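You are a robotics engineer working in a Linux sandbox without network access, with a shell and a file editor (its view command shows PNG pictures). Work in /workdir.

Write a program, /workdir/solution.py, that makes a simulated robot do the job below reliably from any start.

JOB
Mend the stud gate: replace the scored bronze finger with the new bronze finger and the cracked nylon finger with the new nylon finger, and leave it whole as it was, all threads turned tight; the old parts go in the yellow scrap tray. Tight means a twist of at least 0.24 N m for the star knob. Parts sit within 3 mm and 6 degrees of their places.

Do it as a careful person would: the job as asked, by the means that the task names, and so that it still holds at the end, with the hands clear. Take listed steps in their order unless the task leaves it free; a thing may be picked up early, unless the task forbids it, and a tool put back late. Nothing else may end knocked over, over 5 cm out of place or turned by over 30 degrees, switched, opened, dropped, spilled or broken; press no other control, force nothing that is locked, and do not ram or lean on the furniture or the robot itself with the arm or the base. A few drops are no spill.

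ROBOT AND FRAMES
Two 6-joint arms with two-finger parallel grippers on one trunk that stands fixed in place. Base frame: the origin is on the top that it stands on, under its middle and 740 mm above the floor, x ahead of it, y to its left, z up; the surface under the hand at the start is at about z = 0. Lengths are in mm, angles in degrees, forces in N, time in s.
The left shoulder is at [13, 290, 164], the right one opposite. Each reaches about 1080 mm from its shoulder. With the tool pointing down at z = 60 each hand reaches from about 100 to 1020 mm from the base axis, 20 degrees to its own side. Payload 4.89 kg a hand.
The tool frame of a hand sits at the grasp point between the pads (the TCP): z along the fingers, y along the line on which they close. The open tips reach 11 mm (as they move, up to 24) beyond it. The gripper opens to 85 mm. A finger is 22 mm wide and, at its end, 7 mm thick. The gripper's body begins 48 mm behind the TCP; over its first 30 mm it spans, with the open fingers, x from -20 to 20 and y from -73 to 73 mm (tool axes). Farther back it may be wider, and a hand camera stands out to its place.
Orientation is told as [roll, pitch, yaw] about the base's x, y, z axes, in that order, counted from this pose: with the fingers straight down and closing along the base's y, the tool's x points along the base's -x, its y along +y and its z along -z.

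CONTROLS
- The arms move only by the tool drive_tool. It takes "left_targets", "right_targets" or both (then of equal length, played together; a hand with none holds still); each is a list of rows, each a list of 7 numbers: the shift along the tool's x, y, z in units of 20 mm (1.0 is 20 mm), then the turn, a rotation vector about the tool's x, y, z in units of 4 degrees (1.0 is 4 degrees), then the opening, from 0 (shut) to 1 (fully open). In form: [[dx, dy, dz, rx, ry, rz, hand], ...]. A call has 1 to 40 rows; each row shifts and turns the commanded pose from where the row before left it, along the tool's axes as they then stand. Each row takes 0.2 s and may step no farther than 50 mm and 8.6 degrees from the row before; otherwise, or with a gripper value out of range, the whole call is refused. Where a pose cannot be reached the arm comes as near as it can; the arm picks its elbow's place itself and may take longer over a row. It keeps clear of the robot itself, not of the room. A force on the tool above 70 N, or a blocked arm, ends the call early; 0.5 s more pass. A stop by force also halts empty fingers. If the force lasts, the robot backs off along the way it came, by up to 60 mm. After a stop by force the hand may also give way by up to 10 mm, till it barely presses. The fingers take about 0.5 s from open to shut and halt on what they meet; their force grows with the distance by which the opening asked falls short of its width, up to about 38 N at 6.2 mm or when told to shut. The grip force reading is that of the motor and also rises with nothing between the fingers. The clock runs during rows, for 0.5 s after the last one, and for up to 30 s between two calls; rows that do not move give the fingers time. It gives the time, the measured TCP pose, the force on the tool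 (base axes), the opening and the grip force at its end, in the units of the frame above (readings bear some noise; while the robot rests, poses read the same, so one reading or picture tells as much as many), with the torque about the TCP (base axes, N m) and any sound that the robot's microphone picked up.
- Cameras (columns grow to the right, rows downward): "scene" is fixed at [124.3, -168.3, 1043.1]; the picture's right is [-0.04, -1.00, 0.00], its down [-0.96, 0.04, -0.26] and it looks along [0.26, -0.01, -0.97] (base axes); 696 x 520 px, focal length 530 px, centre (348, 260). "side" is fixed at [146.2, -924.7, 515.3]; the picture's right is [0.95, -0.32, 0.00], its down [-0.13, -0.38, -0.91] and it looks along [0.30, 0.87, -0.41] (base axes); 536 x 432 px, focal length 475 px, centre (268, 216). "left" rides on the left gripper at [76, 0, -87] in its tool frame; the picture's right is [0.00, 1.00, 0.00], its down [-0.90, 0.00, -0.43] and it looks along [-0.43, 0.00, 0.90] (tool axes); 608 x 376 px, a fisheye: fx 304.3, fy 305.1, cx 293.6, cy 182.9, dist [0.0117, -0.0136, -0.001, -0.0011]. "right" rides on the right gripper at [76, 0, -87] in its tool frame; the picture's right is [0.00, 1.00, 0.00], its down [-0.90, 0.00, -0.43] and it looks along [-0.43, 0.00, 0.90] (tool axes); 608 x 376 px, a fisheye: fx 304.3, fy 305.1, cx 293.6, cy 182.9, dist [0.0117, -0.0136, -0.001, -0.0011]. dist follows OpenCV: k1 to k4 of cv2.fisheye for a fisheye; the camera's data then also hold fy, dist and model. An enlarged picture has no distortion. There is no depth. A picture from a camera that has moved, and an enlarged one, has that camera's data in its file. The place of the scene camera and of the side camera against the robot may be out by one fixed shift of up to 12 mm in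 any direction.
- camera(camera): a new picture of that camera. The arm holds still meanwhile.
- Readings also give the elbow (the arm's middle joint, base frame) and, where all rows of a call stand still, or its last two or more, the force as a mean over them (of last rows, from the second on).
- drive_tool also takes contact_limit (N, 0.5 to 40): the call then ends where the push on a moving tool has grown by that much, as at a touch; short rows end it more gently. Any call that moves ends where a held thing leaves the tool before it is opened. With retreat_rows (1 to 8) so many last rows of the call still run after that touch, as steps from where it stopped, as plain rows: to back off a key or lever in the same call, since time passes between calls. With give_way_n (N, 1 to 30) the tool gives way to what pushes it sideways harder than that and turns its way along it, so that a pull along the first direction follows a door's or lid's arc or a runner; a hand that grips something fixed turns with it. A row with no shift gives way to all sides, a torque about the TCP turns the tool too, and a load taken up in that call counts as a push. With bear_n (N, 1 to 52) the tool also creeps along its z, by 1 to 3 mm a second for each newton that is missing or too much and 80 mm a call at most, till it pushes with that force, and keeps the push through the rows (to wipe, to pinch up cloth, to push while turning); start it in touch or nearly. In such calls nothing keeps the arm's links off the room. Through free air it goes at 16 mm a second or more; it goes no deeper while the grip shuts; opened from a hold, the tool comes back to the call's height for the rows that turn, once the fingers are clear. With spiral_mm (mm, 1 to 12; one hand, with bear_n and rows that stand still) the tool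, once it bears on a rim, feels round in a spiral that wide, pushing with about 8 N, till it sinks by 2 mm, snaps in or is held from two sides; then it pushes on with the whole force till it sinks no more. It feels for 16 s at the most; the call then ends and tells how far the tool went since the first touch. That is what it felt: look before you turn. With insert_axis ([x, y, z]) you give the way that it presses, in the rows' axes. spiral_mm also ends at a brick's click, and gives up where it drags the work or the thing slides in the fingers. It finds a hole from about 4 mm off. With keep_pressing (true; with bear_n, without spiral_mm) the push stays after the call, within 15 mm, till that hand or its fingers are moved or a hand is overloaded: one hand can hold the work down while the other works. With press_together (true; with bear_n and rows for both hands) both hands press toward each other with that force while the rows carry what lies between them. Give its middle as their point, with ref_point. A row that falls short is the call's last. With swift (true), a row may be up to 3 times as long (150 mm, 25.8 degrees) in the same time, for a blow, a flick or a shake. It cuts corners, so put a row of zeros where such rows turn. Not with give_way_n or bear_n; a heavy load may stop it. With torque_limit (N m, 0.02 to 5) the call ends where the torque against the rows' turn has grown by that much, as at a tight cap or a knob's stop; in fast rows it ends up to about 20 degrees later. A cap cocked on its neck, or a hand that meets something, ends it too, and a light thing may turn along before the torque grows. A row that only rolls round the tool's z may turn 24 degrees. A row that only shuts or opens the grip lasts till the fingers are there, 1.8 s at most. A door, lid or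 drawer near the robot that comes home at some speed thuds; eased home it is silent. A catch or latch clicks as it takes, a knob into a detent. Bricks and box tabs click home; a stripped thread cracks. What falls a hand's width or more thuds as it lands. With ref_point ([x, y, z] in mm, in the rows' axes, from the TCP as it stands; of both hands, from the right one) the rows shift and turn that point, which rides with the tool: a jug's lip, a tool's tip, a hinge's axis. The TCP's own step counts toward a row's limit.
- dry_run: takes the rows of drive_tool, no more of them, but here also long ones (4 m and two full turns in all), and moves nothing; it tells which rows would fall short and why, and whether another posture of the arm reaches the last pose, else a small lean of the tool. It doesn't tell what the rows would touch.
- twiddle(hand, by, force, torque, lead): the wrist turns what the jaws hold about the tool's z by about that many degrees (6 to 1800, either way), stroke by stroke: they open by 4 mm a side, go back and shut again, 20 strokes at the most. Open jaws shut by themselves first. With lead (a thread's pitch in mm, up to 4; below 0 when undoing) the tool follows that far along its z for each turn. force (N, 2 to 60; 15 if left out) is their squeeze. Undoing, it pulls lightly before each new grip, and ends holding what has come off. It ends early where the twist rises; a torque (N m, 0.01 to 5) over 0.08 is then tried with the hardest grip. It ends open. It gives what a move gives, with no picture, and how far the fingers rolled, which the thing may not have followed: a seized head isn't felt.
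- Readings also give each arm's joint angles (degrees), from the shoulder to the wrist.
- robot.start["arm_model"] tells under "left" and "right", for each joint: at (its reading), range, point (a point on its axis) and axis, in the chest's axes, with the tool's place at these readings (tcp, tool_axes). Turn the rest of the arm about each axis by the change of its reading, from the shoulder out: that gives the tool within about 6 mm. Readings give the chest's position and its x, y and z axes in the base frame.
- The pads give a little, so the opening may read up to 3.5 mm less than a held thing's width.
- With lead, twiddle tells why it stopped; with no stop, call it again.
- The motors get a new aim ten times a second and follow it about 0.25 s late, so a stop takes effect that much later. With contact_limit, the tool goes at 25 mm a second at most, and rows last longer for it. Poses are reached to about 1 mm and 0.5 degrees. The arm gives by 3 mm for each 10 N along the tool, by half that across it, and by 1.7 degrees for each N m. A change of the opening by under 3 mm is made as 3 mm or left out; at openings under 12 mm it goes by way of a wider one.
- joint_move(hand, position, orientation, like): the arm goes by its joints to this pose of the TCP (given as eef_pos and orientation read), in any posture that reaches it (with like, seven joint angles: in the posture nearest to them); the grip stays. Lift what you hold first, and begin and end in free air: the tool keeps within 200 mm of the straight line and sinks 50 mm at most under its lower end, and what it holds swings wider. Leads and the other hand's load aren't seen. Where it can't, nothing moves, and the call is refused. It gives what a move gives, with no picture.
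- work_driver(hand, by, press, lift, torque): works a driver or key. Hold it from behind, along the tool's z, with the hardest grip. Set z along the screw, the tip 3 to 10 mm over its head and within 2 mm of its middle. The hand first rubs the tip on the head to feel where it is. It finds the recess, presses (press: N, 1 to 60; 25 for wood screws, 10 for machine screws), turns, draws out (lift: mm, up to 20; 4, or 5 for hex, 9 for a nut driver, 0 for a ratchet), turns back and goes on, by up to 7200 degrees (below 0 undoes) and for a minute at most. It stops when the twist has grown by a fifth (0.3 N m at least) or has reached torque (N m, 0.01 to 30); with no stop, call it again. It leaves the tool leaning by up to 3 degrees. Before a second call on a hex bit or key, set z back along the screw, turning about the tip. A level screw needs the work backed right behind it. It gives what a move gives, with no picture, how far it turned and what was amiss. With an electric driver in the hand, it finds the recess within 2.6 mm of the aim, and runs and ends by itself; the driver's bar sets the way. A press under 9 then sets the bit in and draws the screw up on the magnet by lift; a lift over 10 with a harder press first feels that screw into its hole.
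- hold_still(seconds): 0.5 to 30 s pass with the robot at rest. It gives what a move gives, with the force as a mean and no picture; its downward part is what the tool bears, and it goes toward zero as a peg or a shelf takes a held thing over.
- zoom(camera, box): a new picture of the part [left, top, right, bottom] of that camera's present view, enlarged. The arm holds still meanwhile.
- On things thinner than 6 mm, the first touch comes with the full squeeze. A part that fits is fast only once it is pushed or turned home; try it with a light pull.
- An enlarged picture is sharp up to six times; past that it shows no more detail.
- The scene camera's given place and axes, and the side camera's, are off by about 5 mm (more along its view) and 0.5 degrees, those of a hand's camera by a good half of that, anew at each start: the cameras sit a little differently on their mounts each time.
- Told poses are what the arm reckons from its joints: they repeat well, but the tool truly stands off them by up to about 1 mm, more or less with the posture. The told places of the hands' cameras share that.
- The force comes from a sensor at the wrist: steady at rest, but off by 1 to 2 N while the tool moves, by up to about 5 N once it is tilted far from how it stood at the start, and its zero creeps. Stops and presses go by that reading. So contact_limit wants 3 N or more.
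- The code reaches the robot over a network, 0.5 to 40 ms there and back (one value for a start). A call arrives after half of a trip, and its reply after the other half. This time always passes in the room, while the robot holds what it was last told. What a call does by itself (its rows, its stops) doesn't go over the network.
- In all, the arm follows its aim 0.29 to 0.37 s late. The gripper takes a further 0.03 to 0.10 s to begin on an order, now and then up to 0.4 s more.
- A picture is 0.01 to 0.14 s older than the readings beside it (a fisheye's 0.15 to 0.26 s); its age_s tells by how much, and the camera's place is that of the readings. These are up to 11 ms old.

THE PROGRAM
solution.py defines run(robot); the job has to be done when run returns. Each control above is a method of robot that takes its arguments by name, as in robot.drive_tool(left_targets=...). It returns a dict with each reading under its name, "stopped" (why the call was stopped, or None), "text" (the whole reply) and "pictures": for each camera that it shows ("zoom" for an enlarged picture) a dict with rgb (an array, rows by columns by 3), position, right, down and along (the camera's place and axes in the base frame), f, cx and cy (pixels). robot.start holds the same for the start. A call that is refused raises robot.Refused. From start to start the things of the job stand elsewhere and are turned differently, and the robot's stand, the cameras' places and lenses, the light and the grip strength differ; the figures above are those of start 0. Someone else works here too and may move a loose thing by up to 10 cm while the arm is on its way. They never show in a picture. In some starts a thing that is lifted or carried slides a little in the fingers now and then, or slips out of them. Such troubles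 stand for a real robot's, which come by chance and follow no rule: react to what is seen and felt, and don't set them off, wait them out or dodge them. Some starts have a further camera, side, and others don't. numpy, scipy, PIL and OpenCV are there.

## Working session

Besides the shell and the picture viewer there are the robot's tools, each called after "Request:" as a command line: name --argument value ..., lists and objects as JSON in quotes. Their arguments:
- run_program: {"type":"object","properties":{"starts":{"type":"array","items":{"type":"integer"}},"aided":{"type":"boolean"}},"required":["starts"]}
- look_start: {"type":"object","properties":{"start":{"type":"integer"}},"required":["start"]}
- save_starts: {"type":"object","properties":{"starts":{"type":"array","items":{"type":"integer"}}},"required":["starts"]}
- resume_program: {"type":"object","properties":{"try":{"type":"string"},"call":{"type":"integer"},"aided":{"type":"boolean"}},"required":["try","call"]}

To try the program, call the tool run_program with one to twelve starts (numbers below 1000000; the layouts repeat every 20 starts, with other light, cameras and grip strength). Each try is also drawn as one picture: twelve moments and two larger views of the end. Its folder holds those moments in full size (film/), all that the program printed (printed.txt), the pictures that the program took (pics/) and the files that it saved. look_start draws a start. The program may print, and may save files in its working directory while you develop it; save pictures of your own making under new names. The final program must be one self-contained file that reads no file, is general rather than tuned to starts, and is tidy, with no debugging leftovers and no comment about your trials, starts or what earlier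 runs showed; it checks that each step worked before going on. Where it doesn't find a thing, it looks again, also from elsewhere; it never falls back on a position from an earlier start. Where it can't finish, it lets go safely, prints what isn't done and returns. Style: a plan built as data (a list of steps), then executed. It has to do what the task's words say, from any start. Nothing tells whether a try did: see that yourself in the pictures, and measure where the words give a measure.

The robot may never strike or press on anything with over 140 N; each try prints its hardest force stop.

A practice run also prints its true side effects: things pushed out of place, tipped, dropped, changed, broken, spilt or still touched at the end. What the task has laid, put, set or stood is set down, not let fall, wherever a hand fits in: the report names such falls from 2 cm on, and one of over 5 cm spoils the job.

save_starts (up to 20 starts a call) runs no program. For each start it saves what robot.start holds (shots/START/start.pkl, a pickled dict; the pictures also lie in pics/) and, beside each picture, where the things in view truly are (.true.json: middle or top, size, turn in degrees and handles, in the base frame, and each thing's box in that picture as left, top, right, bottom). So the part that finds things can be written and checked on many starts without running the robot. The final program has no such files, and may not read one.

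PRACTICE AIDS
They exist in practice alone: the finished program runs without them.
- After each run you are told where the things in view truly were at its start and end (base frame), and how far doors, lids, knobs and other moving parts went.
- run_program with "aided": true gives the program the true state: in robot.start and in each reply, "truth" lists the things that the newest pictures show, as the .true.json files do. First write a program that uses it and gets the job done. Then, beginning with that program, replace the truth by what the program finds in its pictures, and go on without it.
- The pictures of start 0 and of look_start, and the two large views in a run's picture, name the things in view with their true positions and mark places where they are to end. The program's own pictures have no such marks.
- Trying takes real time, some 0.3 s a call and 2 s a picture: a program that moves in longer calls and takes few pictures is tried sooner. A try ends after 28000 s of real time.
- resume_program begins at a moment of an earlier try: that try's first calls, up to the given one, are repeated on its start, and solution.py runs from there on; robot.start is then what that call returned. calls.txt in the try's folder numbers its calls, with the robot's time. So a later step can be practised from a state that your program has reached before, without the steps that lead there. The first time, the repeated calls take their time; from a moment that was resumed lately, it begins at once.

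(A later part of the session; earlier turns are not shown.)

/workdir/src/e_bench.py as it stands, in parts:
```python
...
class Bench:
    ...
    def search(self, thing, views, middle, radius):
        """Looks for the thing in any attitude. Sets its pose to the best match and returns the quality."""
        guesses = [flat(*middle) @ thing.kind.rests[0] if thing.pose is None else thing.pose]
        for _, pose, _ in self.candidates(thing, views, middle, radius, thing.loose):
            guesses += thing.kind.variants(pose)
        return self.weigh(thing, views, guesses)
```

View /tmp/m.jpg

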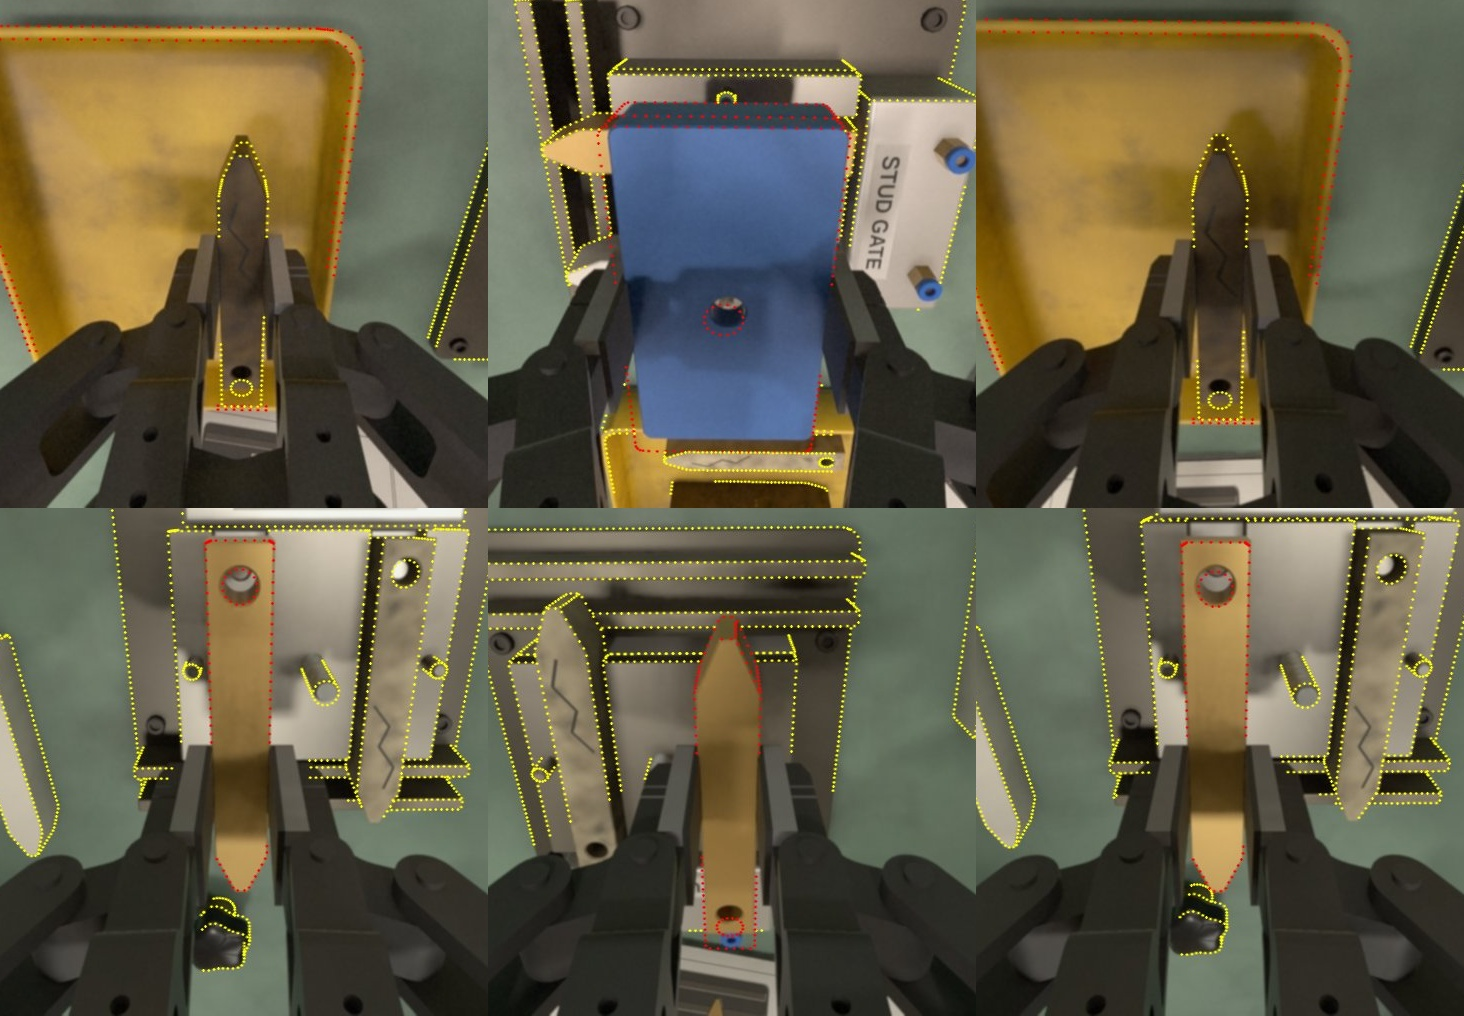

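```bash
cd /workdir && grep -h "refine star knob" runs/020_start3[78]/log.txt runs/020_start32/log.txt | cut -c1-150 | head -26; python3 - <<'EOF'
import cv2,numpy as np,re
ims=[]
for d in ('020_start37','020_start38','020_start32'):
    ns=[re.search(r'#(\d+)',l).group(1) for l in open(f'runs/{d}/log.txt') if 'refine star knob x1' in l]
    row=[cv2.resize(cv2.imread(f'runs/{d}/ov{int(n):03d}_refine.jpg')[290:530,184:424],(360,360)) for n in ([ns[0],ns[1]]+(ns[4:6] if len(ns)>5 else ns[2:4]))]
    ims.append(np.hstack(row))
cv2.imwrite('/tmp/m.jpg',np.vstack(ims))
EOF
```

```text
 127.3 #61    refine star knob x2 q=0.67 col=0.97 [330.7 -180.3 71.1] yaw 1.1 up [3.1 -3.2 57.1] TRUE d[0.7 -0.3 -0.9] yaw 0 tilt 0 0.1s
 134.3 #64    refine star knob x1 q=0.65 col=0.90 [330.5 -179.9 71.1] yaw 0.3 up [-0.0 0.0 57.3] TRUE d[0.5 0.1 -0.9] yaw 0 tilt 0 0.0s
 332.9 #71    refine star knob x1 q=0.56 col=0.89 [171.4 -141.1 28.2] yaw 150.2 up [-2.7 0.5 57.2] TRUE d[0.4 -1.1 0.2] yaw 150 tilt 0 0.1s
 340.1 #77    refine star knob x1 q=0.74 col=0.97 [169.9 -140.1 13.0] yaw 149.6 up [0.0 0.0 57.3] TRUE d[0.9 -0.1 0.0] yaw 150 tilt 0 0.1s
 626.5 #241    refine star knob x1 q=0.73 col=0.96 [169.1 -139.1 13.0] yaw 150.4 up [0.0 0.0 57.3] TRUE d[0.1 0.9 0.0] yaw 150 tilt 0 0.1s
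 633.5 #244    refine star knob x1 q=0.58 col=0.89 [169.6 -139.1 13.0] yaw 150.5 up [0.0 0.0 57.3] TRUE d[0.6 0.9 0.0] yaw 150 tilt 0 0.1s
 642.8 #248    refine star knob x1 q=0.65 col=0.93 [330.8 -179.1 96.2] yaw -0.4 up [0.3 2.4 57.2] TRUE d[-0.2 -0.1 0.2] yaw 0 tilt 0 0.1s
 672.6 #257    refine star knob x2 q=0.68 col=0.97 [330.6 -179.9 77.7] yaw 0.2 up [-2.2 -3.5 57.1] TRUE d[0.6 0.1 -0.3] yaw -1 tilt 0 0.1s
 677.9 #260  refine star knob x1 q=0.60 col=0.94 [330.1 -179.4 77.7] yaw -0.4 up [-0.0 0.0 57.3] TRUE d[0.1 0.6 -0.3] yaw -1 tilt 0 0.1s
 812.0 #268    refine star knob x2 q=0.65 col=0.96 [330.9 -180.1 71.4] yaw -10.5 up [-2.1 -3.2 57.2] TRUE d[0.9 -0.1 -0.6] yaw -11 tilt 0 0.1s
 118.8 #59    refine star knob x2 q=0.69 col=0.97 [332.2 -81.8 71.1] yaw -0.5 up [4.1 -1.4 57.1] TRUE d[2.2 -1.8 -0.9] yaw 0 tilt 0 0.1s
 127.2 #62    refine star knob x1 q=0.71 col=0.86 [331.3 -80.8 71.1] yaw -0.9 up [0.0 -0.0 57.3] TRUE d[1.3 -0.8 -0.9] yaw 0 tilt 0 0.1s
 311.0 #69    refine star knob x1 q=0.91 col=0.88 [169.9 -139.5 29.5] yaw -113.7 up [-0.7 -1.2 57.3] TRUE d[0.9 -1.5 -0.5] yaw 31 tilt 1 0.1s
 312.5 #71    refine star knob x1 q=0.88 col=0.88 [170.3 -140.1 29.5] yaw -119.8 up [0.1 0.1 57.3] TRUE d[1.3 -2.1 -0.5] yaw 24 tilt 2 0.1s
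 319.8 #77    refine star knob x1 q=0.73 col=0.96 [172.0 -140.6 13.0] yaw -118.1 up [0.0 -0.0 57.3] TRUE d[2.0 -1.6 0.0] yaw 25 tilt 0 0.1s
 125.9 #58    refine star knob x2 q=0.70 col=0.97 [280.0 -131.1 71.5] yaw 0.9 up [-1.8 -3.7 57.2] TRUE d[0.0 -1.1 -0.5] yaw 0 tilt 0 0.1s
 132.4 #61    refine star knob x1 q=0.64 col=0.86 [280.2 -130.2 71.5] yaw 0.0 up [0.0 -0.0 57.3] TRUE d[0.2 -0.2 -0.5] yaw 0 tilt 0 0.1s
 326.2 #67    refine star knob x1 q=0.64 col=0.84 [259.5 25.2 28.7] yaw 179.9 up [0.6 -1.5 57.3] TRUE d[0.5 -0.8 -0.3] yaw 178 tilt 1 0.1s
 333.9 #73    refine star knob x1 q=0.84 col=0.96 [259.6 24.1 13.0] yaw 178.6 up [-0.0 -0.0 57.3] TRUE d[0.6 -1.9 0.0] yaw 178 tilt 0 0.1s
 560.2 #203    refine star knob x1 q=0.72 col=0.97 [259.6 24.8 13.0] yaw 178.4 up [-0.0 -0.0 57.3] TRUE d[0.6 -1.2 0.0] yaw 178 tilt 0 0.1s
 568.4 #206    refine star knob x1 q=0.63 col=0.84 [260.2 24.4 13.0] yaw 178.5 up [0.0 -0.0 57.3] TRUE d[1.2 -1.6 0.0] yaw 178 tilt 0 0.1s
 577.0 #210    refine star knob x1 q=0.63 col=0.92 [281.2 -131.2 95.4] yaw 0.2 up [-2.3 -1.2 57.2] TRUE d[0.2 -0.2 -0.6] yaw 0 tilt 0 0.1s
 607.4 #219    refine star knob x2 q=0.77 col=0.96 [280.5 -130.8 77.9] yaw -0.8 up [-3.8 -1.9 57.1] TRUE d[0.5 -0.8 -0.1] yaw -1 tilt 0 0.1s
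 615.2 #222  refine star knob x1 q=0.64 col=0.93 [279.9 -130.7 77.9] yaw -0.7 up [0.0 -0.0 57.3] TRUE d[-0.1 -0.7 -0.1] yaw -1 tilt 0 0.1s
 745.7 #230    refine star knob x2 q=0.73 col=0.95 [280.7 -131.0 71.6] yaw -9.0 up [-2.9 -1.8 57.2] TRUE d[0.7 -1.0 -0.4] yaw -8 tilt 0 0.1s
```

View /tmp/m.jpg

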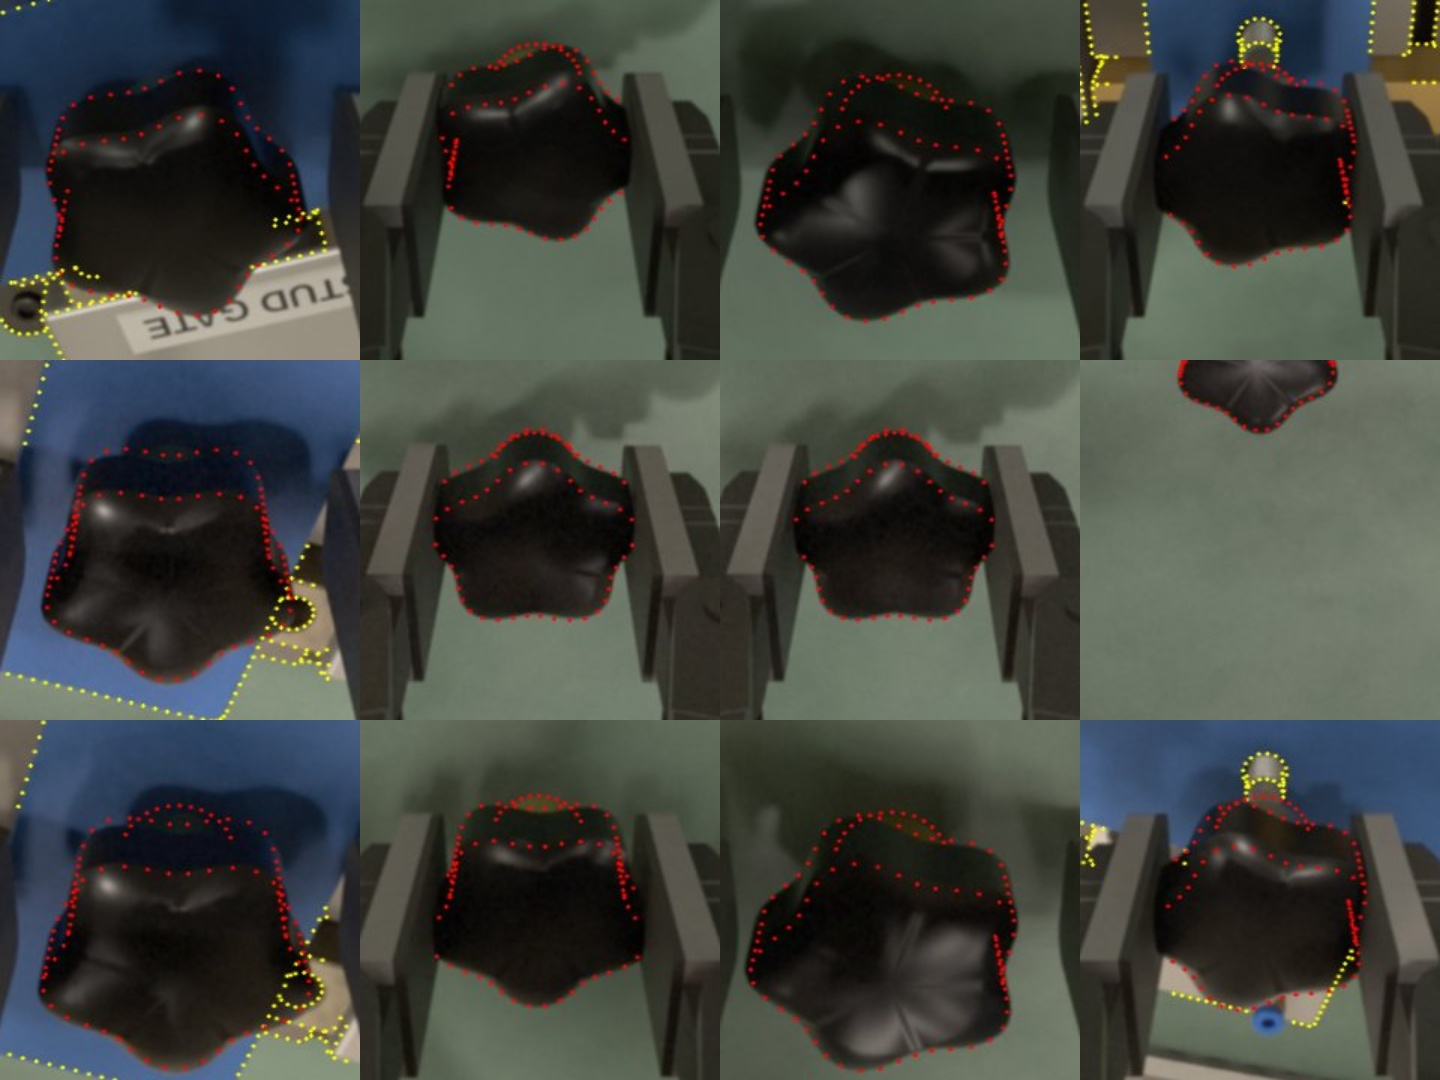

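```bash
cd /workdir; wc -l src/*.py dev/*; cat src/a_geom.py src/b_parts.py
```

```text
  162 src/a_geom.py
  162 src/b_parts.py
  111 src/c_arm.py
  145 src/d_view.py
  161 src/e_bench.py
  139 src/f_plan.py
  345 src/g_job.py
   25 dev/base.py
    4 dev/build.sh
   19 dev/exp_data.py
   80 dev/geo.py
   20 dev/gmm.py
   87 dev/hooks.py
   33 dev/lib0.py
   42 dev/lib1.py
   14 dev/mont.py
    0 dev/par.json
    0 dev/par2.json
    8 dev/probe1.py
   17 dev/probe2.py
   12 dev/research.py
    3 dev/sub.py
   14 dev/sumry.py
 1603 total
import contextlib
import functools
import itertools

import cv2
import numpy as np
from scipy import ndimage
from scipy.spatial import ConvexHull
from scipy.spatial.transform import Rotation


class Setback(Exception):
    """A move went wrong in a way that a new look and another try may mend."""


class Stuck(Exception):
    """The job cannot go on."""


# ---------------------------------------------------------------- frames and solids

X, Y, Z = np.eye(3)
TOOL_DOWN = np.diag([-1.0, 1.0, -1.0])


def turn(axis, degrees):
    return Rotation.from_rotvec(np.asarray(axis, float) * np.radians(degrees)).as_matrix()


def frame(origin=(0, 0, 0), axes=None):
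    pose = np.eye(4)
    pose[:3, 3] = origin
    if axes is not None:
        pose[:3, :3] = axes
    return pose


def flat(x, y, z=0.0, yaw=0.0):
    return frame((x, y, z), turn(Z, yaw))


def nudge(step):
    """The pose for a shift (mm) and a rotation vector (degrees)."""
    return frame(step[:3], turn(step[3:], 1.0))


def raised(pose, height):
    return frame(Z * height) @ pose


def inverse(pose):
    return frame(-pose[:3, :3].T @ pose[:3, 3], pose[:3, :3].T)


def carry(pose, points):
    return np.asarray(points) @ pose[:3, :3].T + pose[:3, 3]


def carry_all(poses, points):
    return points @ poses[:, :3, :3].transpose(0, 2, 1) + poses[:, None, :3, 3]


def difference(a, b):
    """The distance (mm) and the angle (degrees) between two poses."""
    step = inverse(a) @ b
    return float(np.linalg.norm(step[:3, 3])), float(np.degrees(Rotation.from_matrix(step[:3, :3]).magnitude()))


def unit(vectors):
    return vectors / (np.linalg.norm(vectors, axis=-1, keepdims=True) + 1e-12)


def angle_between(a, b):
    return float(np.degrees(np.arccos(np.clip(unit(a) @ unit(b), -1, 1))))


def heading(vector):
    return float(np.degrees(np.arctan2(vector[1], vector[0])))


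def wrap(degrees):
    return (degrees + 180.0) % 360.0 - 180.0


def box(x0, x1, y0, y1):
    (x0, x1), (y0, y1) = sorted((x0, x1)), sorted((y0, y1))
    return np.array([[x0, y0], [x1, y0], [x1, y1], [x0, y1]], float)


def arc(x, y, radius, degrees):
    return np.stack([x + radius * np.cos(np.radians(degrees)), y + radius * np.sin(np.radians(degrees))], 1)


def disc(x, y, radius, sides=16):
    return arc(x, y, radius, np.arange(sides) * 360.0 / sides)


def rounded(x0, x1, y0, y1, radius):
    corners = box(x0 + radius, x1 - radius, y0 + radius, y1 - radius)
    return np.vstack([arc(x, y, radius, 180 + 90 * k + np.linspace(0, 90, 5)) for k, (x, y) in enumerate(corners)])


class Prism:
    """An outline (anticlockwise) drawn out from z0 to z1. A hollow one is a bore and has only its rims."""

    def __init__(self, outline, z0, z1, drawn=True, solid=True, hollow=False):
        self.outline, self.z0, self.z1 = np.asarray(outline, float), z0, z1
        self.drawn, self.solid, self.hollow = drawn, solid and not hollow, hollow
        along = unit(np.roll(self.outline, -1, 0) - self.outline)
        self.sides = np.stack([along[:, 1], -along[:, 0], 0 * along[:, 0]], 1)
        self.normals = np.vstack([self.sides, Z, -Z])
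        self.offsets = np.r_[(self.sides[:, :2] * self.outline).sum(1), z1, -z0]
        self.middle = np.r_[self.outline.mean(0), (z0 + z1) / 2]
        self.radius = np.hypot(np.linalg.norm(self.outline - self.middle[:2], axis=1).max(), (z1 - z0) / 2)

    def edges(self):
        """Yields each edge's two ends, the normals of its two faces, and whether it is a sharp one."""
        count = len(self.outline)
        for i in range(count):
            a, b = self.outline[i], self.outline[(i + 1) % count]
            for z, face in ((self.z1, Z), (self.z0, -Z)):
                yield np.r_[a, z], np.r_[b, z], face, face if self.hollow else self.sides[i], True
            if not self.hollow:
                sharp = self.sides[i] @ self.sides[i - 1] < 0.5
                yield np.r_[a, self.z0], np.r_[a, self.z1], self.sides[i], self.sides[i - 1], sharp


class Shape:
    """A union of prisms, with points sampled along the edges that show."""

    def __init__(self, prisms, spacing=2.5):
        self.solids = [prism for prism in prisms if prism.solid]
        self.radius = max(np.linalg.norm(prism.middle) + prism.radius for prism in prisms)
        rows = []
        for prism in prisms:
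            for a, b, face, other, sharp in prism.edges() if prism.drawn else ():
                length = np.linalg.norm(b - a)
                count = max(1, int(round(length / spacing)))
                for share in (np.arange(count) + 0.5) / count:
                    rows.append(np.r_[a + share * (b - a), (b - a) / length, face, other, sharp, length / count])
        rows = np.array(rows)
        rows = rows[self.distance(rows[:, :3] + 0.3 * (rows[:, 6:9] + rows[:, 9:12])) > 0.1]
        self.points, self.tangents, self.faces, self.others = (rows[:, k:k + 3] for k in (0, 3, 6, 9))
        self.sharp, self.weights = rows[:, 12] > 0, np.minimum(rows[:, 13] / spacing, 1.0)
        self.low, self.high = self.points.min(0), self.points.max(0)

    def distance(self, points):
        """About how far the points lie outside (negative: inside)."""
        return np.min([(points @ prism.normals.T - prism.offsets).max(-1) for prism in self.solids], 0)

    def entry(self, eye, rays, shrink=0.0):
        """At what share of its length each ray from the eye first enters (inf: never)."""
        first, ways = np.full(len(rays), np.inf), unit(rays)
        for prism in self.solids:
            middle = prism.middle - eye
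            near = np.flatnonzero(middle @ middle - (ways @ middle) ** 2 < prism.radius ** 2)
            slope = rays[near] @ prism.normals.T
            share = (prism.offsets - shrink - prism.normals @ eye) / np.where(abs(slope) < 1e-9, 1e-9, slope)
            enter = np.where(slope <= -1e-9, share, 0.0).max(1)
            leave = np.where(slope > -1e-9, share, np.inf).min(1)
            first[near] = np.minimum(first[near], np.where(enter < leave, enter, np.inf))
        return first


# ---------------------------------------------------------------- the parts' shapes (mm)

SIDES = (1, -1)
SLOT_Y = 26.0
GATE = Shape(
    [Prism(rounded(-80, 90, -75, 75, 6), 0, 8), Prism(box(-40.3, 45.5, -50, 50), 8, 30),
     Prism(box(-40.3, 45.5, -17, 17), 30, 38), Prism(box(47, 85, -43.3, 43.3), 8, 46.5), Prism(disc(0, 0, 4), 38, 68)]
    + [Prism(box(x - 2.6, x + 2.6, -72, 72), 8, 28) for x in (-52, -69)]
    + [prism for side in SIDES for prism in (
        Prism(box(-40.3, 45.5, side * 35, side * 49.5), 30, 38), Prism(disc(33, side * SLOT_Y, 3.8), 30, 43),
        Prism(disc(0, side * 43, 2.9), 38, 47), Prism(disc(75, side * SLOT_Y, 5.5), 46.5, 63, drawn=False))])
FINGER = Shape([Prism([[52.5, 8], [-38.7, 8], [-52.5, 2.1], [-52.5, -2.1], [-38.7, -8], [52.5, -8]], -10, 10),
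                Prism(disc(42.5, 0, 4.25), -10, 10, hollow=True)])
COVER = Shape([Prism(rounded(-26, 26, -50, 50, 2.5), 2.25, 10.25), Prism(disc(0, 0, 5), 2.25, 10.25, hollow=True)]
              + [Prism(rounded(-26, 26, *sorted((side * 36, side * 50)), 2.5), -10.25, 2.25) for side in SIDES])
LOBES = np.arange(0, 360, 9.0)
KNOB = Shape([Prism(arc(0, 0, 16.4 + 1.8 * np.cos(np.radians(5 * LOBES)), LOBES), 1.5, 12.5, solid=False),
              Prism(disc(0, 0, 14.6), 1.5, 12.5, drawn=False), Prism(disc(0, 0, 9), -13, 1.5)], 2.0)
TRAY = Shape([Prism(rounded(-85, 85, -65, 65, 10), 0, 30, solid=False), Prism(box(-82, 82, -62, 62), 0, 4, drawn=False),
              Prism(rounded(-82, 82, -62, 62, 7), 4, 30, hollow=True)]
             + [Prism(wall, 0, 30, drawn=False) for side in SIDES
                for wall in (box(side * 82, side * 85, -58, 58), box(-78, 78, side * 62, side * 65))], 4.0)
GRIPPER_AXES = frame(axes=np.stack([Y, Z, X], 1))


def tip_reach(opening):
    """How far the jaws' tips stand beyond the grasp point."""
    return np.sqrt(57.5 ** 2 - (opening / 2 - 5.5) ** 2) - 33.2


@functools.lru_cache(None)
def gripper(opening):
    """The gripper at an opening, in GRIPPER_AXES of the tool."""
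    jaw, tip = opening / 2, tip_reach(opening)
    outlines = [(11, box(jaw, jaw + 7.5, tip - 37.5, tip)),
                (10, [[jaw + 2, tip - 37], [jaw + 8, tip - 18], [jaw + 32, tip - 47], [68, tip - 92], [30, -90]]),
                (20, [[jaw + 2, tip - 40], [jaw + 14, tip - 42], [22, -84], [7, -75]])]
    prisms = [Prism(box(-38, 38, -145, -60), -23, 23), Prism(box(-26, 26, -145, -66), -40, 40),
              Prism(box(-22, 22, -122, -72), -60, -40)]
    for side in SIDES:
        for half_width, outline in outlines:
            outline = np.array(outline, float) * [side, 1]
            prisms.append(Prism(outline[ConvexHull(outline).vertices], -half_width, half_width))
    return Shape(prisms, 9.0)


def pinches(axis, width, middles, depths):
    """Grips across an axis from all round it: (tool pose in the part's frame, width, cost). Depth is the tips' overlap."""
    start = unit(np.cross(axis, [0, 1, 0] if abs(axis[2]) > 0.9 else Z))
    grips = []
    for side, degrees, middle, depth in itertools.product(SIDES, range(0, 360, 15), middles, depths):
        way = turn(axis, degrees) @ start
        axes = np.stack([np.cross(side * axis, way), side * axis, way], 1)
        cost = 0.05 * np.linalg.norm(middle) + 0.15 * (max(depths) - depth)
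        grips.append((frame(middle + (depth - tip_reach(width)) * way, axes), width, cost))
    return grips


class Kind:
    """A shape and what goes with it.

    rests: the turns in which it lies still. lookalikes: turns that are easily mistaken for the true one.
    symmetries: turns that change nothing. spins: turns that it may take unnoticed. coloured: the part that bears its colour.
    """

    def __init__(self, shape, rests=(), lookalikes=(), symmetries=(), spins=(), grips=(), coloured=None):
        poses = lambda turns: [frame(axes=axes) for axes in (np.eye(3), *turns)]
        self.shape, self.lookalikes, self.symmetries, self.spins = shape, poses(lookalikes), poses(symmetries), poses(spins)
        self.rests = [raised(pose, -carry(pose, shape.points)[:, 2].min()) for pose in poses(rests)]
        coloured = coloured or shape
        spots = np.random.default_rng(0).uniform(coloured.low - 7, coloured.high + 7, (8000, 3))
        gaps = coloured.distance(spots)
        self.core, self.halo = spots[gaps < -0.7][:110], spots[(gaps > 2.5) & (gaps < 7)][:130]
        self.bulk = np.vstack([shape.points[::4], self.core])
        self.grips = [(pose, width, cost) for pose, width, cost in grips
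                      if gripper(round(width) + 2).distance(carry(inverse(pose @ GRIPPER_AXES), self.bulk)).min() > 0]

    def foot(self, pose):
        return carry(pose, self.shape.points)[:, 2].min()

    def lies_flat(self, pose):
        return any(angle_between(pose[2, :3], rest[2, :3]) < 0.3 and abs(pose[2, 3] - rest[2, 3]) < 0.2 for rest in self.rests)

    def variants(self, pose):
        """The pose, its lookalikes, and each of them turned into the nearest attitude of rest."""
        poses, foot = [], self.foot(pose)
        for other in [pose @ lookalike for lookalike in self.lookalikes]:
            up = max((other[:3, :3] @ rest[2, :3] for rest in self.rests), key=lambda up: up[2])
            level = frame(other[:3, 3], turn(unit(np.cross(up, Z)), angle_between(up, Z)) @ other[:3, :3])
            poses.append(raised(other, foot - self.foot(other)))
            if not self.lies_flat(poses[-1]):
                poses.append(raised(level, foot * (foot > 3) - self.foot(level)))
        return poses


COVER_SEAT = flat(0, 0, 48.25)
KNOB_SEAT, KNOB_ON_STUD = flat(0, 0, 71.5), flat(0, 0, 79.0)
FINGER_SEATS = [flat(-9.5, side * SLOT_Y, 40) for side in SIDES]
GATE_KIND = Kind(GATE, lookalikes=[turn(Z, 180)], coloured=Shape([Prism(box(-26, 26, -50, 50), 48, 58.5)]))
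TRAY_KIND = Kind(TRAY, symmetries=[turn(Z, 180)], coloured=Shape([Prism(box(-85, 85, -65, 65), 0, 30)]))
FINGER_KIND = Kind(
    FINGER, rests=[turn(X, 180), turn(X, 90), turn(X, -90), turn(Y, 90)],
    lookalikes=[turn(Z, 180), turn(X, 90), turn(X, 90) @ turn(Z, 180)], symmetries=[turn(X, 180)],
    grips=pinches(Y, 16, [x * X for x in range(-30, 41, 10)], (-3, 0.3, 5))
    + pinches(Z, 20, [x * X for x in range(-30, 41, 10)], (-3, 0.3, 4)))
COVER_KIND = Kind(
    COVER, rests=[turn(X, 180), turn(X, 90), turn(X, -90), turn(Y, 90), turn(Y, -90)],
    lookalikes=[turn(X, 180)], symmetries=[turn(Z, 180)],
    grips=pinches(X, 52, [y * Y + 6 * Z for y in range(-36, 37, 18)], (2, 7, 12))
    + pinches(Z, 20.5, [side * 43 * Y for side in SIDES], (0, 8)))
KNOB_KIND = Kind(
    KNOB, rests=[turn(X, 180), turn(Y, -68)], lookalikes=[turn(X, 180)],
    spins=[turn(Z, degrees) for degrees in (18, -18, 36)],
    grips=[grip for degrees in range(0, 180, 18) for grip in pinches(turn(Z, degrees) @ X, 35.5, [7 * Z], (5, 10, 16))]
    + pinches(Z, 26, [0 * Z], (3, 7)))

# Each colour's shades: the middle and the spread of redness, blueness and brightness against the mat.
SHADES = {
    "green": [((0.0, 0.0, -0.05), (0.025, 0.025, 0.25)), ((0.0, -0.01, -0.5), (0.04, 0.04, 0.3))],
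    "steel": [((0.24, -0.01, -1.0), (0.06, 0.08, 0.6)), ((0.25, 0.03, -0.2), (0.02, 0.03, 0.35)),
              ((0.21, 0.1, 0.5), (0.02, 0.03, 0.25))],
    "blue": [((-0.24, 0.64, -0.8), (0.1, 0.08, 0.5)), ((-0.17, 0.6, -0.1), (0.06, 0.1, 0.3))],
    "yellow": [((0.46, -1.36, -0.35), (0.09, 0.4, 0.35)), ((0.42, -0.76, 0.25), (0.03, 0.2, 0.25))],
    "gold": [((0.32, -0.52, -0.4), (0.06, 0.12, 0.45)), ((0.43, -0.46, 0.25), (0.045, 0.08, 0.35))],
    "white": [((0.17, 0.01, -0.15), (0.035, 0.045, 0.3)), ((0.21, 0.065, 0.55), (0.02, 0.025, 0.25))],
    "black": [((0.22, 0.1, -1.6), (0.05, 0.06, 0.35)), ((0.21, 0.14, -0.9), (0.025, 0.03, 0.4))],
    "khaki": [((0.27, -0.12, -0.8), (0.04, 0.07, 0.45)), ((0.28, -0.07, 0.1), (0.02, 0.03, 0.25))],
    "brown": [((0.34, -0.11, -1.5), (0.06, 0.1, 0.45)), ((0.36, -0.11, -0.7), (0.03, 0.05, 0.3))],
}


def likeness(tones, colour):
    misfits = [(((tones - np.float32(middle)) / np.float32(spread)) ** 2).sum(-1) for middle, spread in SHADES[colour]]
    return (1 + np.min(misfits, 0) / 6) ** -4.5


class Thing:
    """A thing with its believed pose (None while unknown). It rides with its bearer: the gate, the tray or the hand."""

    def __init__(self, name, kind, colour, body_colour=None):
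        self.name, self.kind, self.shape = name, kind, kind.shape
        self.colour, self.body_colour = colour, body_colour or colour
        self.loose = len(kind.rests) > 1
        self.bearer = self.local = self.seat = self.width = None
        self.unsure, self.tight, self.misses = False, False, 0

    @property
    def pose(self):
        if self.bearer is None:
            return self.local
        return None if self.bearer.pose is None else self.bearer.pose @ self.local

    @pose.setter
    def pose(self, pose):
        self.local = pose if self.bearer is None else inverse(self.bearer.pose) @ pose

    def ride(self, bearer, local=None):
        pose, self.bearer, self.local = self.pose, bearer, local
        if local is None:
            self.pose = pose
```

```bash
cd /workdir; cat src/c_arm.py src/d_view.py
```

```text
# ---------------------------------------------------------------- the arms

FULL_OPENING = 85.0
BASE_AXIS = {"left": np.array([60.0, 420.0, 0.0]), "right": np.array([60.0, -420.0, 0.0])}
SHOULDER_HEIGHT, UPPER_ARM, FOREARM, WRIST_OFFSET, WRIST_LINK, WRIST_TO_TCP = 164.0, 425.0, 392.0, 134.0, 100.0, 242.0
PARKING, ASIDE, MIDDLE = (420, -290, 650), (450, 260, 400), np.array([380.0, -50.0, 0.0])
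ROBOT_COLUMNS = [((60, -285), 150), ((60, -420), 190), ((25, 0), 100), ((60, 420), 200)]
BALL = unit(np.array([way for way in itertools.product((-1, 0, 1), repeat=3) if np.count_nonzero(way) % 2], float))


def down(position, yaw):
    return frame(position, turn(Z, yaw) @ TOOL_DOWN)


def lean_and_yaw(pose):
    """Splits a tool's orientation into a lean (rotation vector, degrees) and a yaw."""
    way = pose[:3, 2]
    lean = unit(np.cross(-Z, way)) * angle_between(-Z, way)
    return lean, heading((turn(lean, -1.0) @ pose[:3, :3] @ TOOL_DOWN)[:, 0])


def posture(tools, side):
    """For each tool pose: the wrist's three joints and the elbow, the first and last joint's angles, and whether it is reached."""
    way, back, shoulder = tools[:, :3, 2], -tools[:, :3, 0], BASE_AXIS[side] + SHOULDER_HEIGHT * Z
    wrist = tools[:, :3, 3] - WRIST_TO_TCP * way
    x, y, _ = (wrist - shoulder).T
    first = -np.arctan2(y, x) - np.arcsin(WRIST_OFFSET / np.maximum(np.hypot(x, y), WRIST_OFFSET))
    across = np.stack([np.sin(first), np.cos(first), 0 * first], 1)
    outward = unit(np.cross(way, across))
    last = np.degrees(np.arctan2((np.cross(back, outward) * way).sum(1), (outward * back).sum(1)))
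    forearm_end = wrist - WRIST_LINK * outward + WRIST_OFFSET * across
    stretch, chord = np.linalg.norm(forearm_end - shoulder, axis=1), unit(forearm_end - shoulder)
    along = np.clip((UPPER_ARM ** 2 - FOREARM ** 2 + stretch ** 2) / (2 * stretch), -UPPER_ARM, UPPER_ARM)[:, None]
    elbow = shoulder + along * chord + np.sqrt(UPPER_ARM ** 2 - along ** 2) * np.cross(chord, across)
    reached = (stretch > 165) & (stretch < 803) & (np.hypot(x, y) > 255) & (abs(last) < 166)
    return np.stack([wrist, wrist - WRIST_LINK * outward, forearm_end, elbow], 1), np.degrees(first), last, reached


@functools.lru_cache(None)
def hand_outline(opening):
    """Points on the gripper, its camera and its flange, in the tool's axes."""
    points, jaw, tip = carry(GRIPPER_AXES, gripper(opening).points), opening / 2, tip_reach(opening)
    jaws = points[:, 2] > tip - 50
    tips = list(itertools.product(np.linspace(-11, 11, 5), (-jaw - 7.5, -jaw, jaw, jaw + 7.5), [tip]))
    camera = list(itertools.product((50, 75, 100), (-16, 16), (-120, -80)))
    return np.vstack([tips, points[jaws & (points[:, 2] < tip - 1)][::2], points[~jaws][::7], camera, 45 * BALL - 170 * Z])


class Arm:
    """Drives one hand to absolute poses and keeps its last readings."""

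    def __init__(self, robot, side):
        self.robot, self.side = robot, side
        self.take(robot.start)
        self.aim, self.asked_opening = self.pose, FULL_OPENING

    def take(self, reply):
        reading = lambda name: np.array(reply[f"{self.side}_{name}"], float)
        axes = Rotation.from_euler("xyz", reading("orientation"), degrees=True).as_matrix() @ TOOL_DOWN
        self.pose, self.opening = frame(reading("eef_pos"), axes), float(reading("opening"))
        self.force, self.torque, self.stopped = reading("ft_force"), reading("torque"), reply["stopped"]

    def unwound(self, pose):
        """Lean and yaw, the yaw on the branch that keeps the last joint within its range."""
        lean, yaw = lean_and_yaw(pose)
        _, (first,), (last,), _ = posture(pose[None], self.side)
        return np.r_[lean, last - first + wrap(yaw + first - last)]

    def path(self, start, goal, stride=40.0):
        first, last = self.unwound(start), self.unwound(goal)
        shift = goal[:3, 3] - start[:3, 3]
        angle = np.linalg.norm((last - first)[:3]) + abs(last[3] - first[3])
        count = int(np.ceil(max(np.linalg.norm(shift) / stride, angle / 8.0, 1.0)))
        poses = []
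        for share in np.arange(1, count + 1) / count:
            angles = first + share * (last - first)
            poses.append(frame(start[:3, 3] + share * shift, turn(angles[:3], 1.0) @ turn(Z, angles[3]) @ TOOL_DOWN))
        return poses

    def rows(self, poses):
        steps = [inverse(a) @ b for a, b in zip([self.aim] + poses, poses)]
        return [[*(step[:3, 3] / 20).tolist(), *(Rotation.from_matrix(step[:3, :3]).as_rotvec(degrees=True) / 4).tolist(),
                 self.asked_opening / FULL_OPENING] for step in steps]

    def move(self, *goals, opening=None, stride=40.0, rest=0, **limits):
        """Goes through the poses in straight lines. Tells whether it got there without a stop."""
        if opening is not None:
            self.asked_opening = float(np.clip(opening, 0, FULL_OPENING))
        poses = [self.aim]
        for goal in goals:
            poses += self.path(poses[-1], goal, stride)
        rows = self.rows(poses[1:] + [poses[-1]] * rest)
        for first in range(0, len(rows), 40):
            self.take(self.robot.drive_tool(**{f"{self.side}_targets": rows[first:first + 40]}, **limits))
            if self.stopped:
                break
        error = inverse(poses[-1]) @ self.pose
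        step = np.r_[error[:3, 3], Rotation.from_matrix(error[:3, :3]).as_rotvec(degrees=True)]
        astray = self.stopped or "bear_n" in limits or np.abs(step).max() > 4
        self.aim = self.pose if astray else poses[-1] @ nudge(0.3 * step * (len(goals) > 0))
        return not astray

    def grip(self, opening):
        return self.move(opening=opening, rest=3)

    def twiddle(self, **how):
        self.take(self.robot.twiddle(hand=self.side, **how))
        self.aim = self.pose
        return self.stopped or ""


# ---------------------------------------------------------------- pictures and edge fitting

MOUNT_SLACK = np.array([2.5, 2.5, 3.5, 0.4, 0.4, 0.4])


class Camera:
    """Keeps what a camera's pictures share: its error against the told place, and how it renders the mat."""

    def __init__(self, robot, name, arm=None):
        self.robot, self.name, self.arm = robot, name, arm
        self.mount, self.calibrated, self.mat_tone = np.zeros(6), False, None

    def shoot(self, width=None):
        """A whole picture, or an enlarged one of a square that many pixels wide."""
        if width is None:
            return View(self.robot.camera(camera=self.name)["pictures"][self.name], self)
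        whole = self.robot.start["pictures"][self.name]
        left, top = int(whole["cx"] - width / 2), (len(whole["rgb"]) - width) // 2
        return View(self.robot.zoom(camera=self.name, box=[left, top, left + width, top + width])["pictures"]["zoom"], self)

    def tones(self, rgb):
        """Redness, blueness and brightness of each pixel, as logarithms against those of the green mat."""
        logs = np.log(rgb + 8)
        tones = np.dstack([logs[..., 0] - logs[..., 1], logs[..., 2] - logs[..., 1], logs[..., 1]])
        plain = tones[(tones[..., 2] > 3.7) & (tones[..., 1] - tones[..., 0] < 0.3)]
        if self.mat_tone is None:
            self.mat_tone = np.median(plain[abs(plain[:, 0] - np.percentile(plain[:, 0], 15)) < 0.06], 0)
        mat = plain[(abs(plain[:, :2] - self.mat_tone[:2]) < 0.05).all(1)]
        if len(mat) > 0.05 * len(plain):
            self.mat_tone[2] = np.median(mat[:, 2])
        return tones - self.mat_tone


class View:
    def __init__(self, picture, camera):
        axes = np.stack([picture[name] for name in ("right", "down", "along")], 1)
        self.told, self.camera = frame(picture["position"], Rotation.from_matrix(axes).as_matrix()), camera
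        self.focal, self.centre = picture["f"], np.array([picture["cx"], picture["cy"]])
        self.rgb = cv2.GaussianBlur(np.asarray(picture["rgb"], np.float32), (0, 0), 0.9)
        self.size, self.tones = np.array(self.rgb.shape[1::-1]), camera.tones(self.rgb)
        self.jaws = [(gripper(round(camera.arm.opening)), camera.arm.pose @ GRIPPER_AXES, -1.0)] if camera.arm else []

    @property
    def pose(self):
        return self.told @ nudge(self.camera.mount)

    def project(self, points):
        local = carry(inverse(self.pose), points)
        return local[..., :2] / np.maximum(local[..., 2:], 1e-3) * self.focal + self.centre

    def sample(self, image, points):
        """The image's values where the points (rows by columns by 3) appear."""
        pixels = (self.project(points) - 0.5).astype(np.float32)
        return cv2.remap(image, pixels[..., 0], pixels[..., 1], cv2.INTER_LINEAR, borderMode=cv2.BORDER_REPLICATE)

    def shows(self, points, things):
        pixels, eye = self.project(points), self.pose[:3, 3]
        shown = ((pixels > 4) & (pixels < self.size - 4)).all(1)
        for shape, pose, shrink in self.jaws + [(thing.shape, thing.pose, 0.3) for thing in things]:
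            shown[shown] = shape.entry(carry(inverse(pose), eye), (points[shown] - eye) @ pose[:3, :3], shrink) >= 1
        return shown

    def backdrop(self, things):
        """For each pixel, the depth of the known things or the bench, and how much it looks as they do."""
        columns, rows = np.meshgrid(*(np.arange(1.0, size, 2) for size in self.size))
        local = np.dstack([(columns - self.centre[0]) / self.focal, (rows - self.centre[1]) / self.focal, np.ones_like(rows)])
        eye, rays = self.pose[:3, 3], local.reshape(-1, 3) @ self.pose[:3, :3].T
        solids = [(thing.shape, thing.pose, 0.0) for thing in things] + self.jaws
        depths = [shape.entry(carry(inverse(pose), eye), rays @ pose[:3, :3], shrink) for shape, pose, shrink in solids]
        depths = np.reshape([eye[2] / np.maximum(-rays[:, 2], 1e-3)] + depths, (-1, *rows.shape))
        enlarge = lambda image: cv2.resize(np.float32(image), tuple(self.size.tolist()), interpolation=cv2.INTER_NEAREST)
        usual = np.zeros(self.rgb.shape[:2], np.float32)
        for index, colour in enumerate(["green"] + [thing.body_colour for thing in things] + ["black"] * len(self.jaws)):
            covered = cv2.dilate(enlarge(depths.argmin(0) == index), np.ones((5, 5))) > 0
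            usual[covered] = np.maximum(usual[covered], likeness(self.tones[covered], colour))
        return enlarge(depths.min(0)), usual

    def edges(self, thing, things):
        """The visible edge points of a thing, the way across each edge as seen from here, and their weights."""
        shape, eye = thing.shape, self.pose[:3, 3]
        toward = unit(carry(inverse(thing.pose), eye) - shape.points)
        first, second = (toward * shape.faces).sum(1), (toward * shape.others).sum(1)
        kept = np.flatnonzero((first * second < 0) | (shape.sharp & (first > 0.1) & (second > 0.1)))
        kept = kept[self.shows(carry(thing.pose, shape.points[kept]), things)]
        across = np.cross(shape.tangents[kept], toward[kept]) @ thing.pose[:3, :3].T
        weights = shape.weights[kept] * np.linalg.norm(across, axis=1)
        return carry(thing.pose, shape.points[kept]), unit(across), weights

    def crossings(self, points, across, reach):
        """Offsets (mm) and strengths of the picture's edges along short lines through the points."""
        rays = points - self.pose[:3, 3]
        pixel = np.median(rays @ self.pose[:3, 2]) / self.focal
        step = 0.7 * pixel
        offsets = np.arange(-int(reach / step) - 5, int(reach / step) + 6) * step
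        line, along = points[:, None] + offsets[:, None] * across[:, None], np.cross(across, unit(rays))[:, None]
        profile = sum(self.sample(self.rgb, line + k * 1.3 * pixel * along) for k in (-1, 0, 1)) / 3
        change = np.linalg.norm(profile[:, 4:] - profile[:, :-4], axis=2)
        before, here, after = change[:, :-2], change[:, 1:-1], change[:, 2:]
        contrast = np.maximum(here / (profile[:, 3:-3].mean(2) + 25) - 0.05, 0)
        vertex = np.clip(0.5 * (before - after) / (before - 2 * here + after - 1e-6), -0.5, 0.5)
        peaks = (here > before) & (here >= after)
        return offsets[3:-3] + vertex * step, peaks * contrast / (contrast + 0.12), pixel


def fit(thing, views, things, slack, reach, pivot=None):
    """Shifts and turns a thing, with what rides on it, till its edges lie on those in the views.

    The slack is the expected error along and about the pivot's axes. An uncalibrated camera's mount is fitted too.
    Returns the share of the visible edges that the views confirm.
    """
    movers = [thing] + [other for other in things if other.bearer is thing]
    pivot = frame(thing.pose[:3, 3]) if pivot is None else pivot
    camera = views[0].camera
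    stiffness = np.diag(1 / np.maximum(np.r_[slack, MOUNT_SLACK * (not camera.calibrated)], 1e-3) ** 2)
    moved, support = np.zeros(12), 0.0
    camera.mount = camera.mount * camera.calibrated
    for span in np.geomspace(reach, 1.3, max(2, int(np.log2(reach)) + 2)):
        blocks = []
        for view, mover in itertools.product(views, movers):
            points, across, weights = view.edges(mover, things)
            if len(points) < 4:
                continue
            lever = lambda at: np.hstack([across @ at[:3, :3], np.radians(np.cross(points - at[:3, 3], across) @ at[:3, :3])])
            blocks.append((np.hstack([lever(pivot), -lever(view.pose)]), weights, *view.crossings(points, across, 1.5 * span)))
        if not blocks:
            return 0.0
        step = np.zeros(12)
        for width in np.geomspace(span / 1.5, span / 3.5, 7):
            matrix, vector, found = stiffness.copy(), -stiffness @ moved, 0.0
            for slopes, weights, offsets, strengths, pixel in blocks:
                spread = max(width, 0.9 * pixel)
                pull = strengths * np.exp(-0.5 * ((offsets - (slopes @ step)[:, None]) / spread) ** 2)
                total = pull.sum(1) + 1e-9
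                trust = weights * total / (total + 0.25) / spread ** 2 * 0.2
                matrix += slopes.T @ (slopes * trust[:, None])
                vector += slopes.T @ (trust * (pull * offsets).sum(1) / total)
                found += weights @ np.minimum(pull.max(1) / 0.4, 1)
            step = np.linalg.solve(matrix, vector)
        support = found / sum(block[1].sum() for block in blocks)
        moved += step
        camera.mount = camera.mount + step[6:]
        thing.pose = pivot @ nudge(step[:6]) @ inverse(pivot) @ thing.pose
    return support
```

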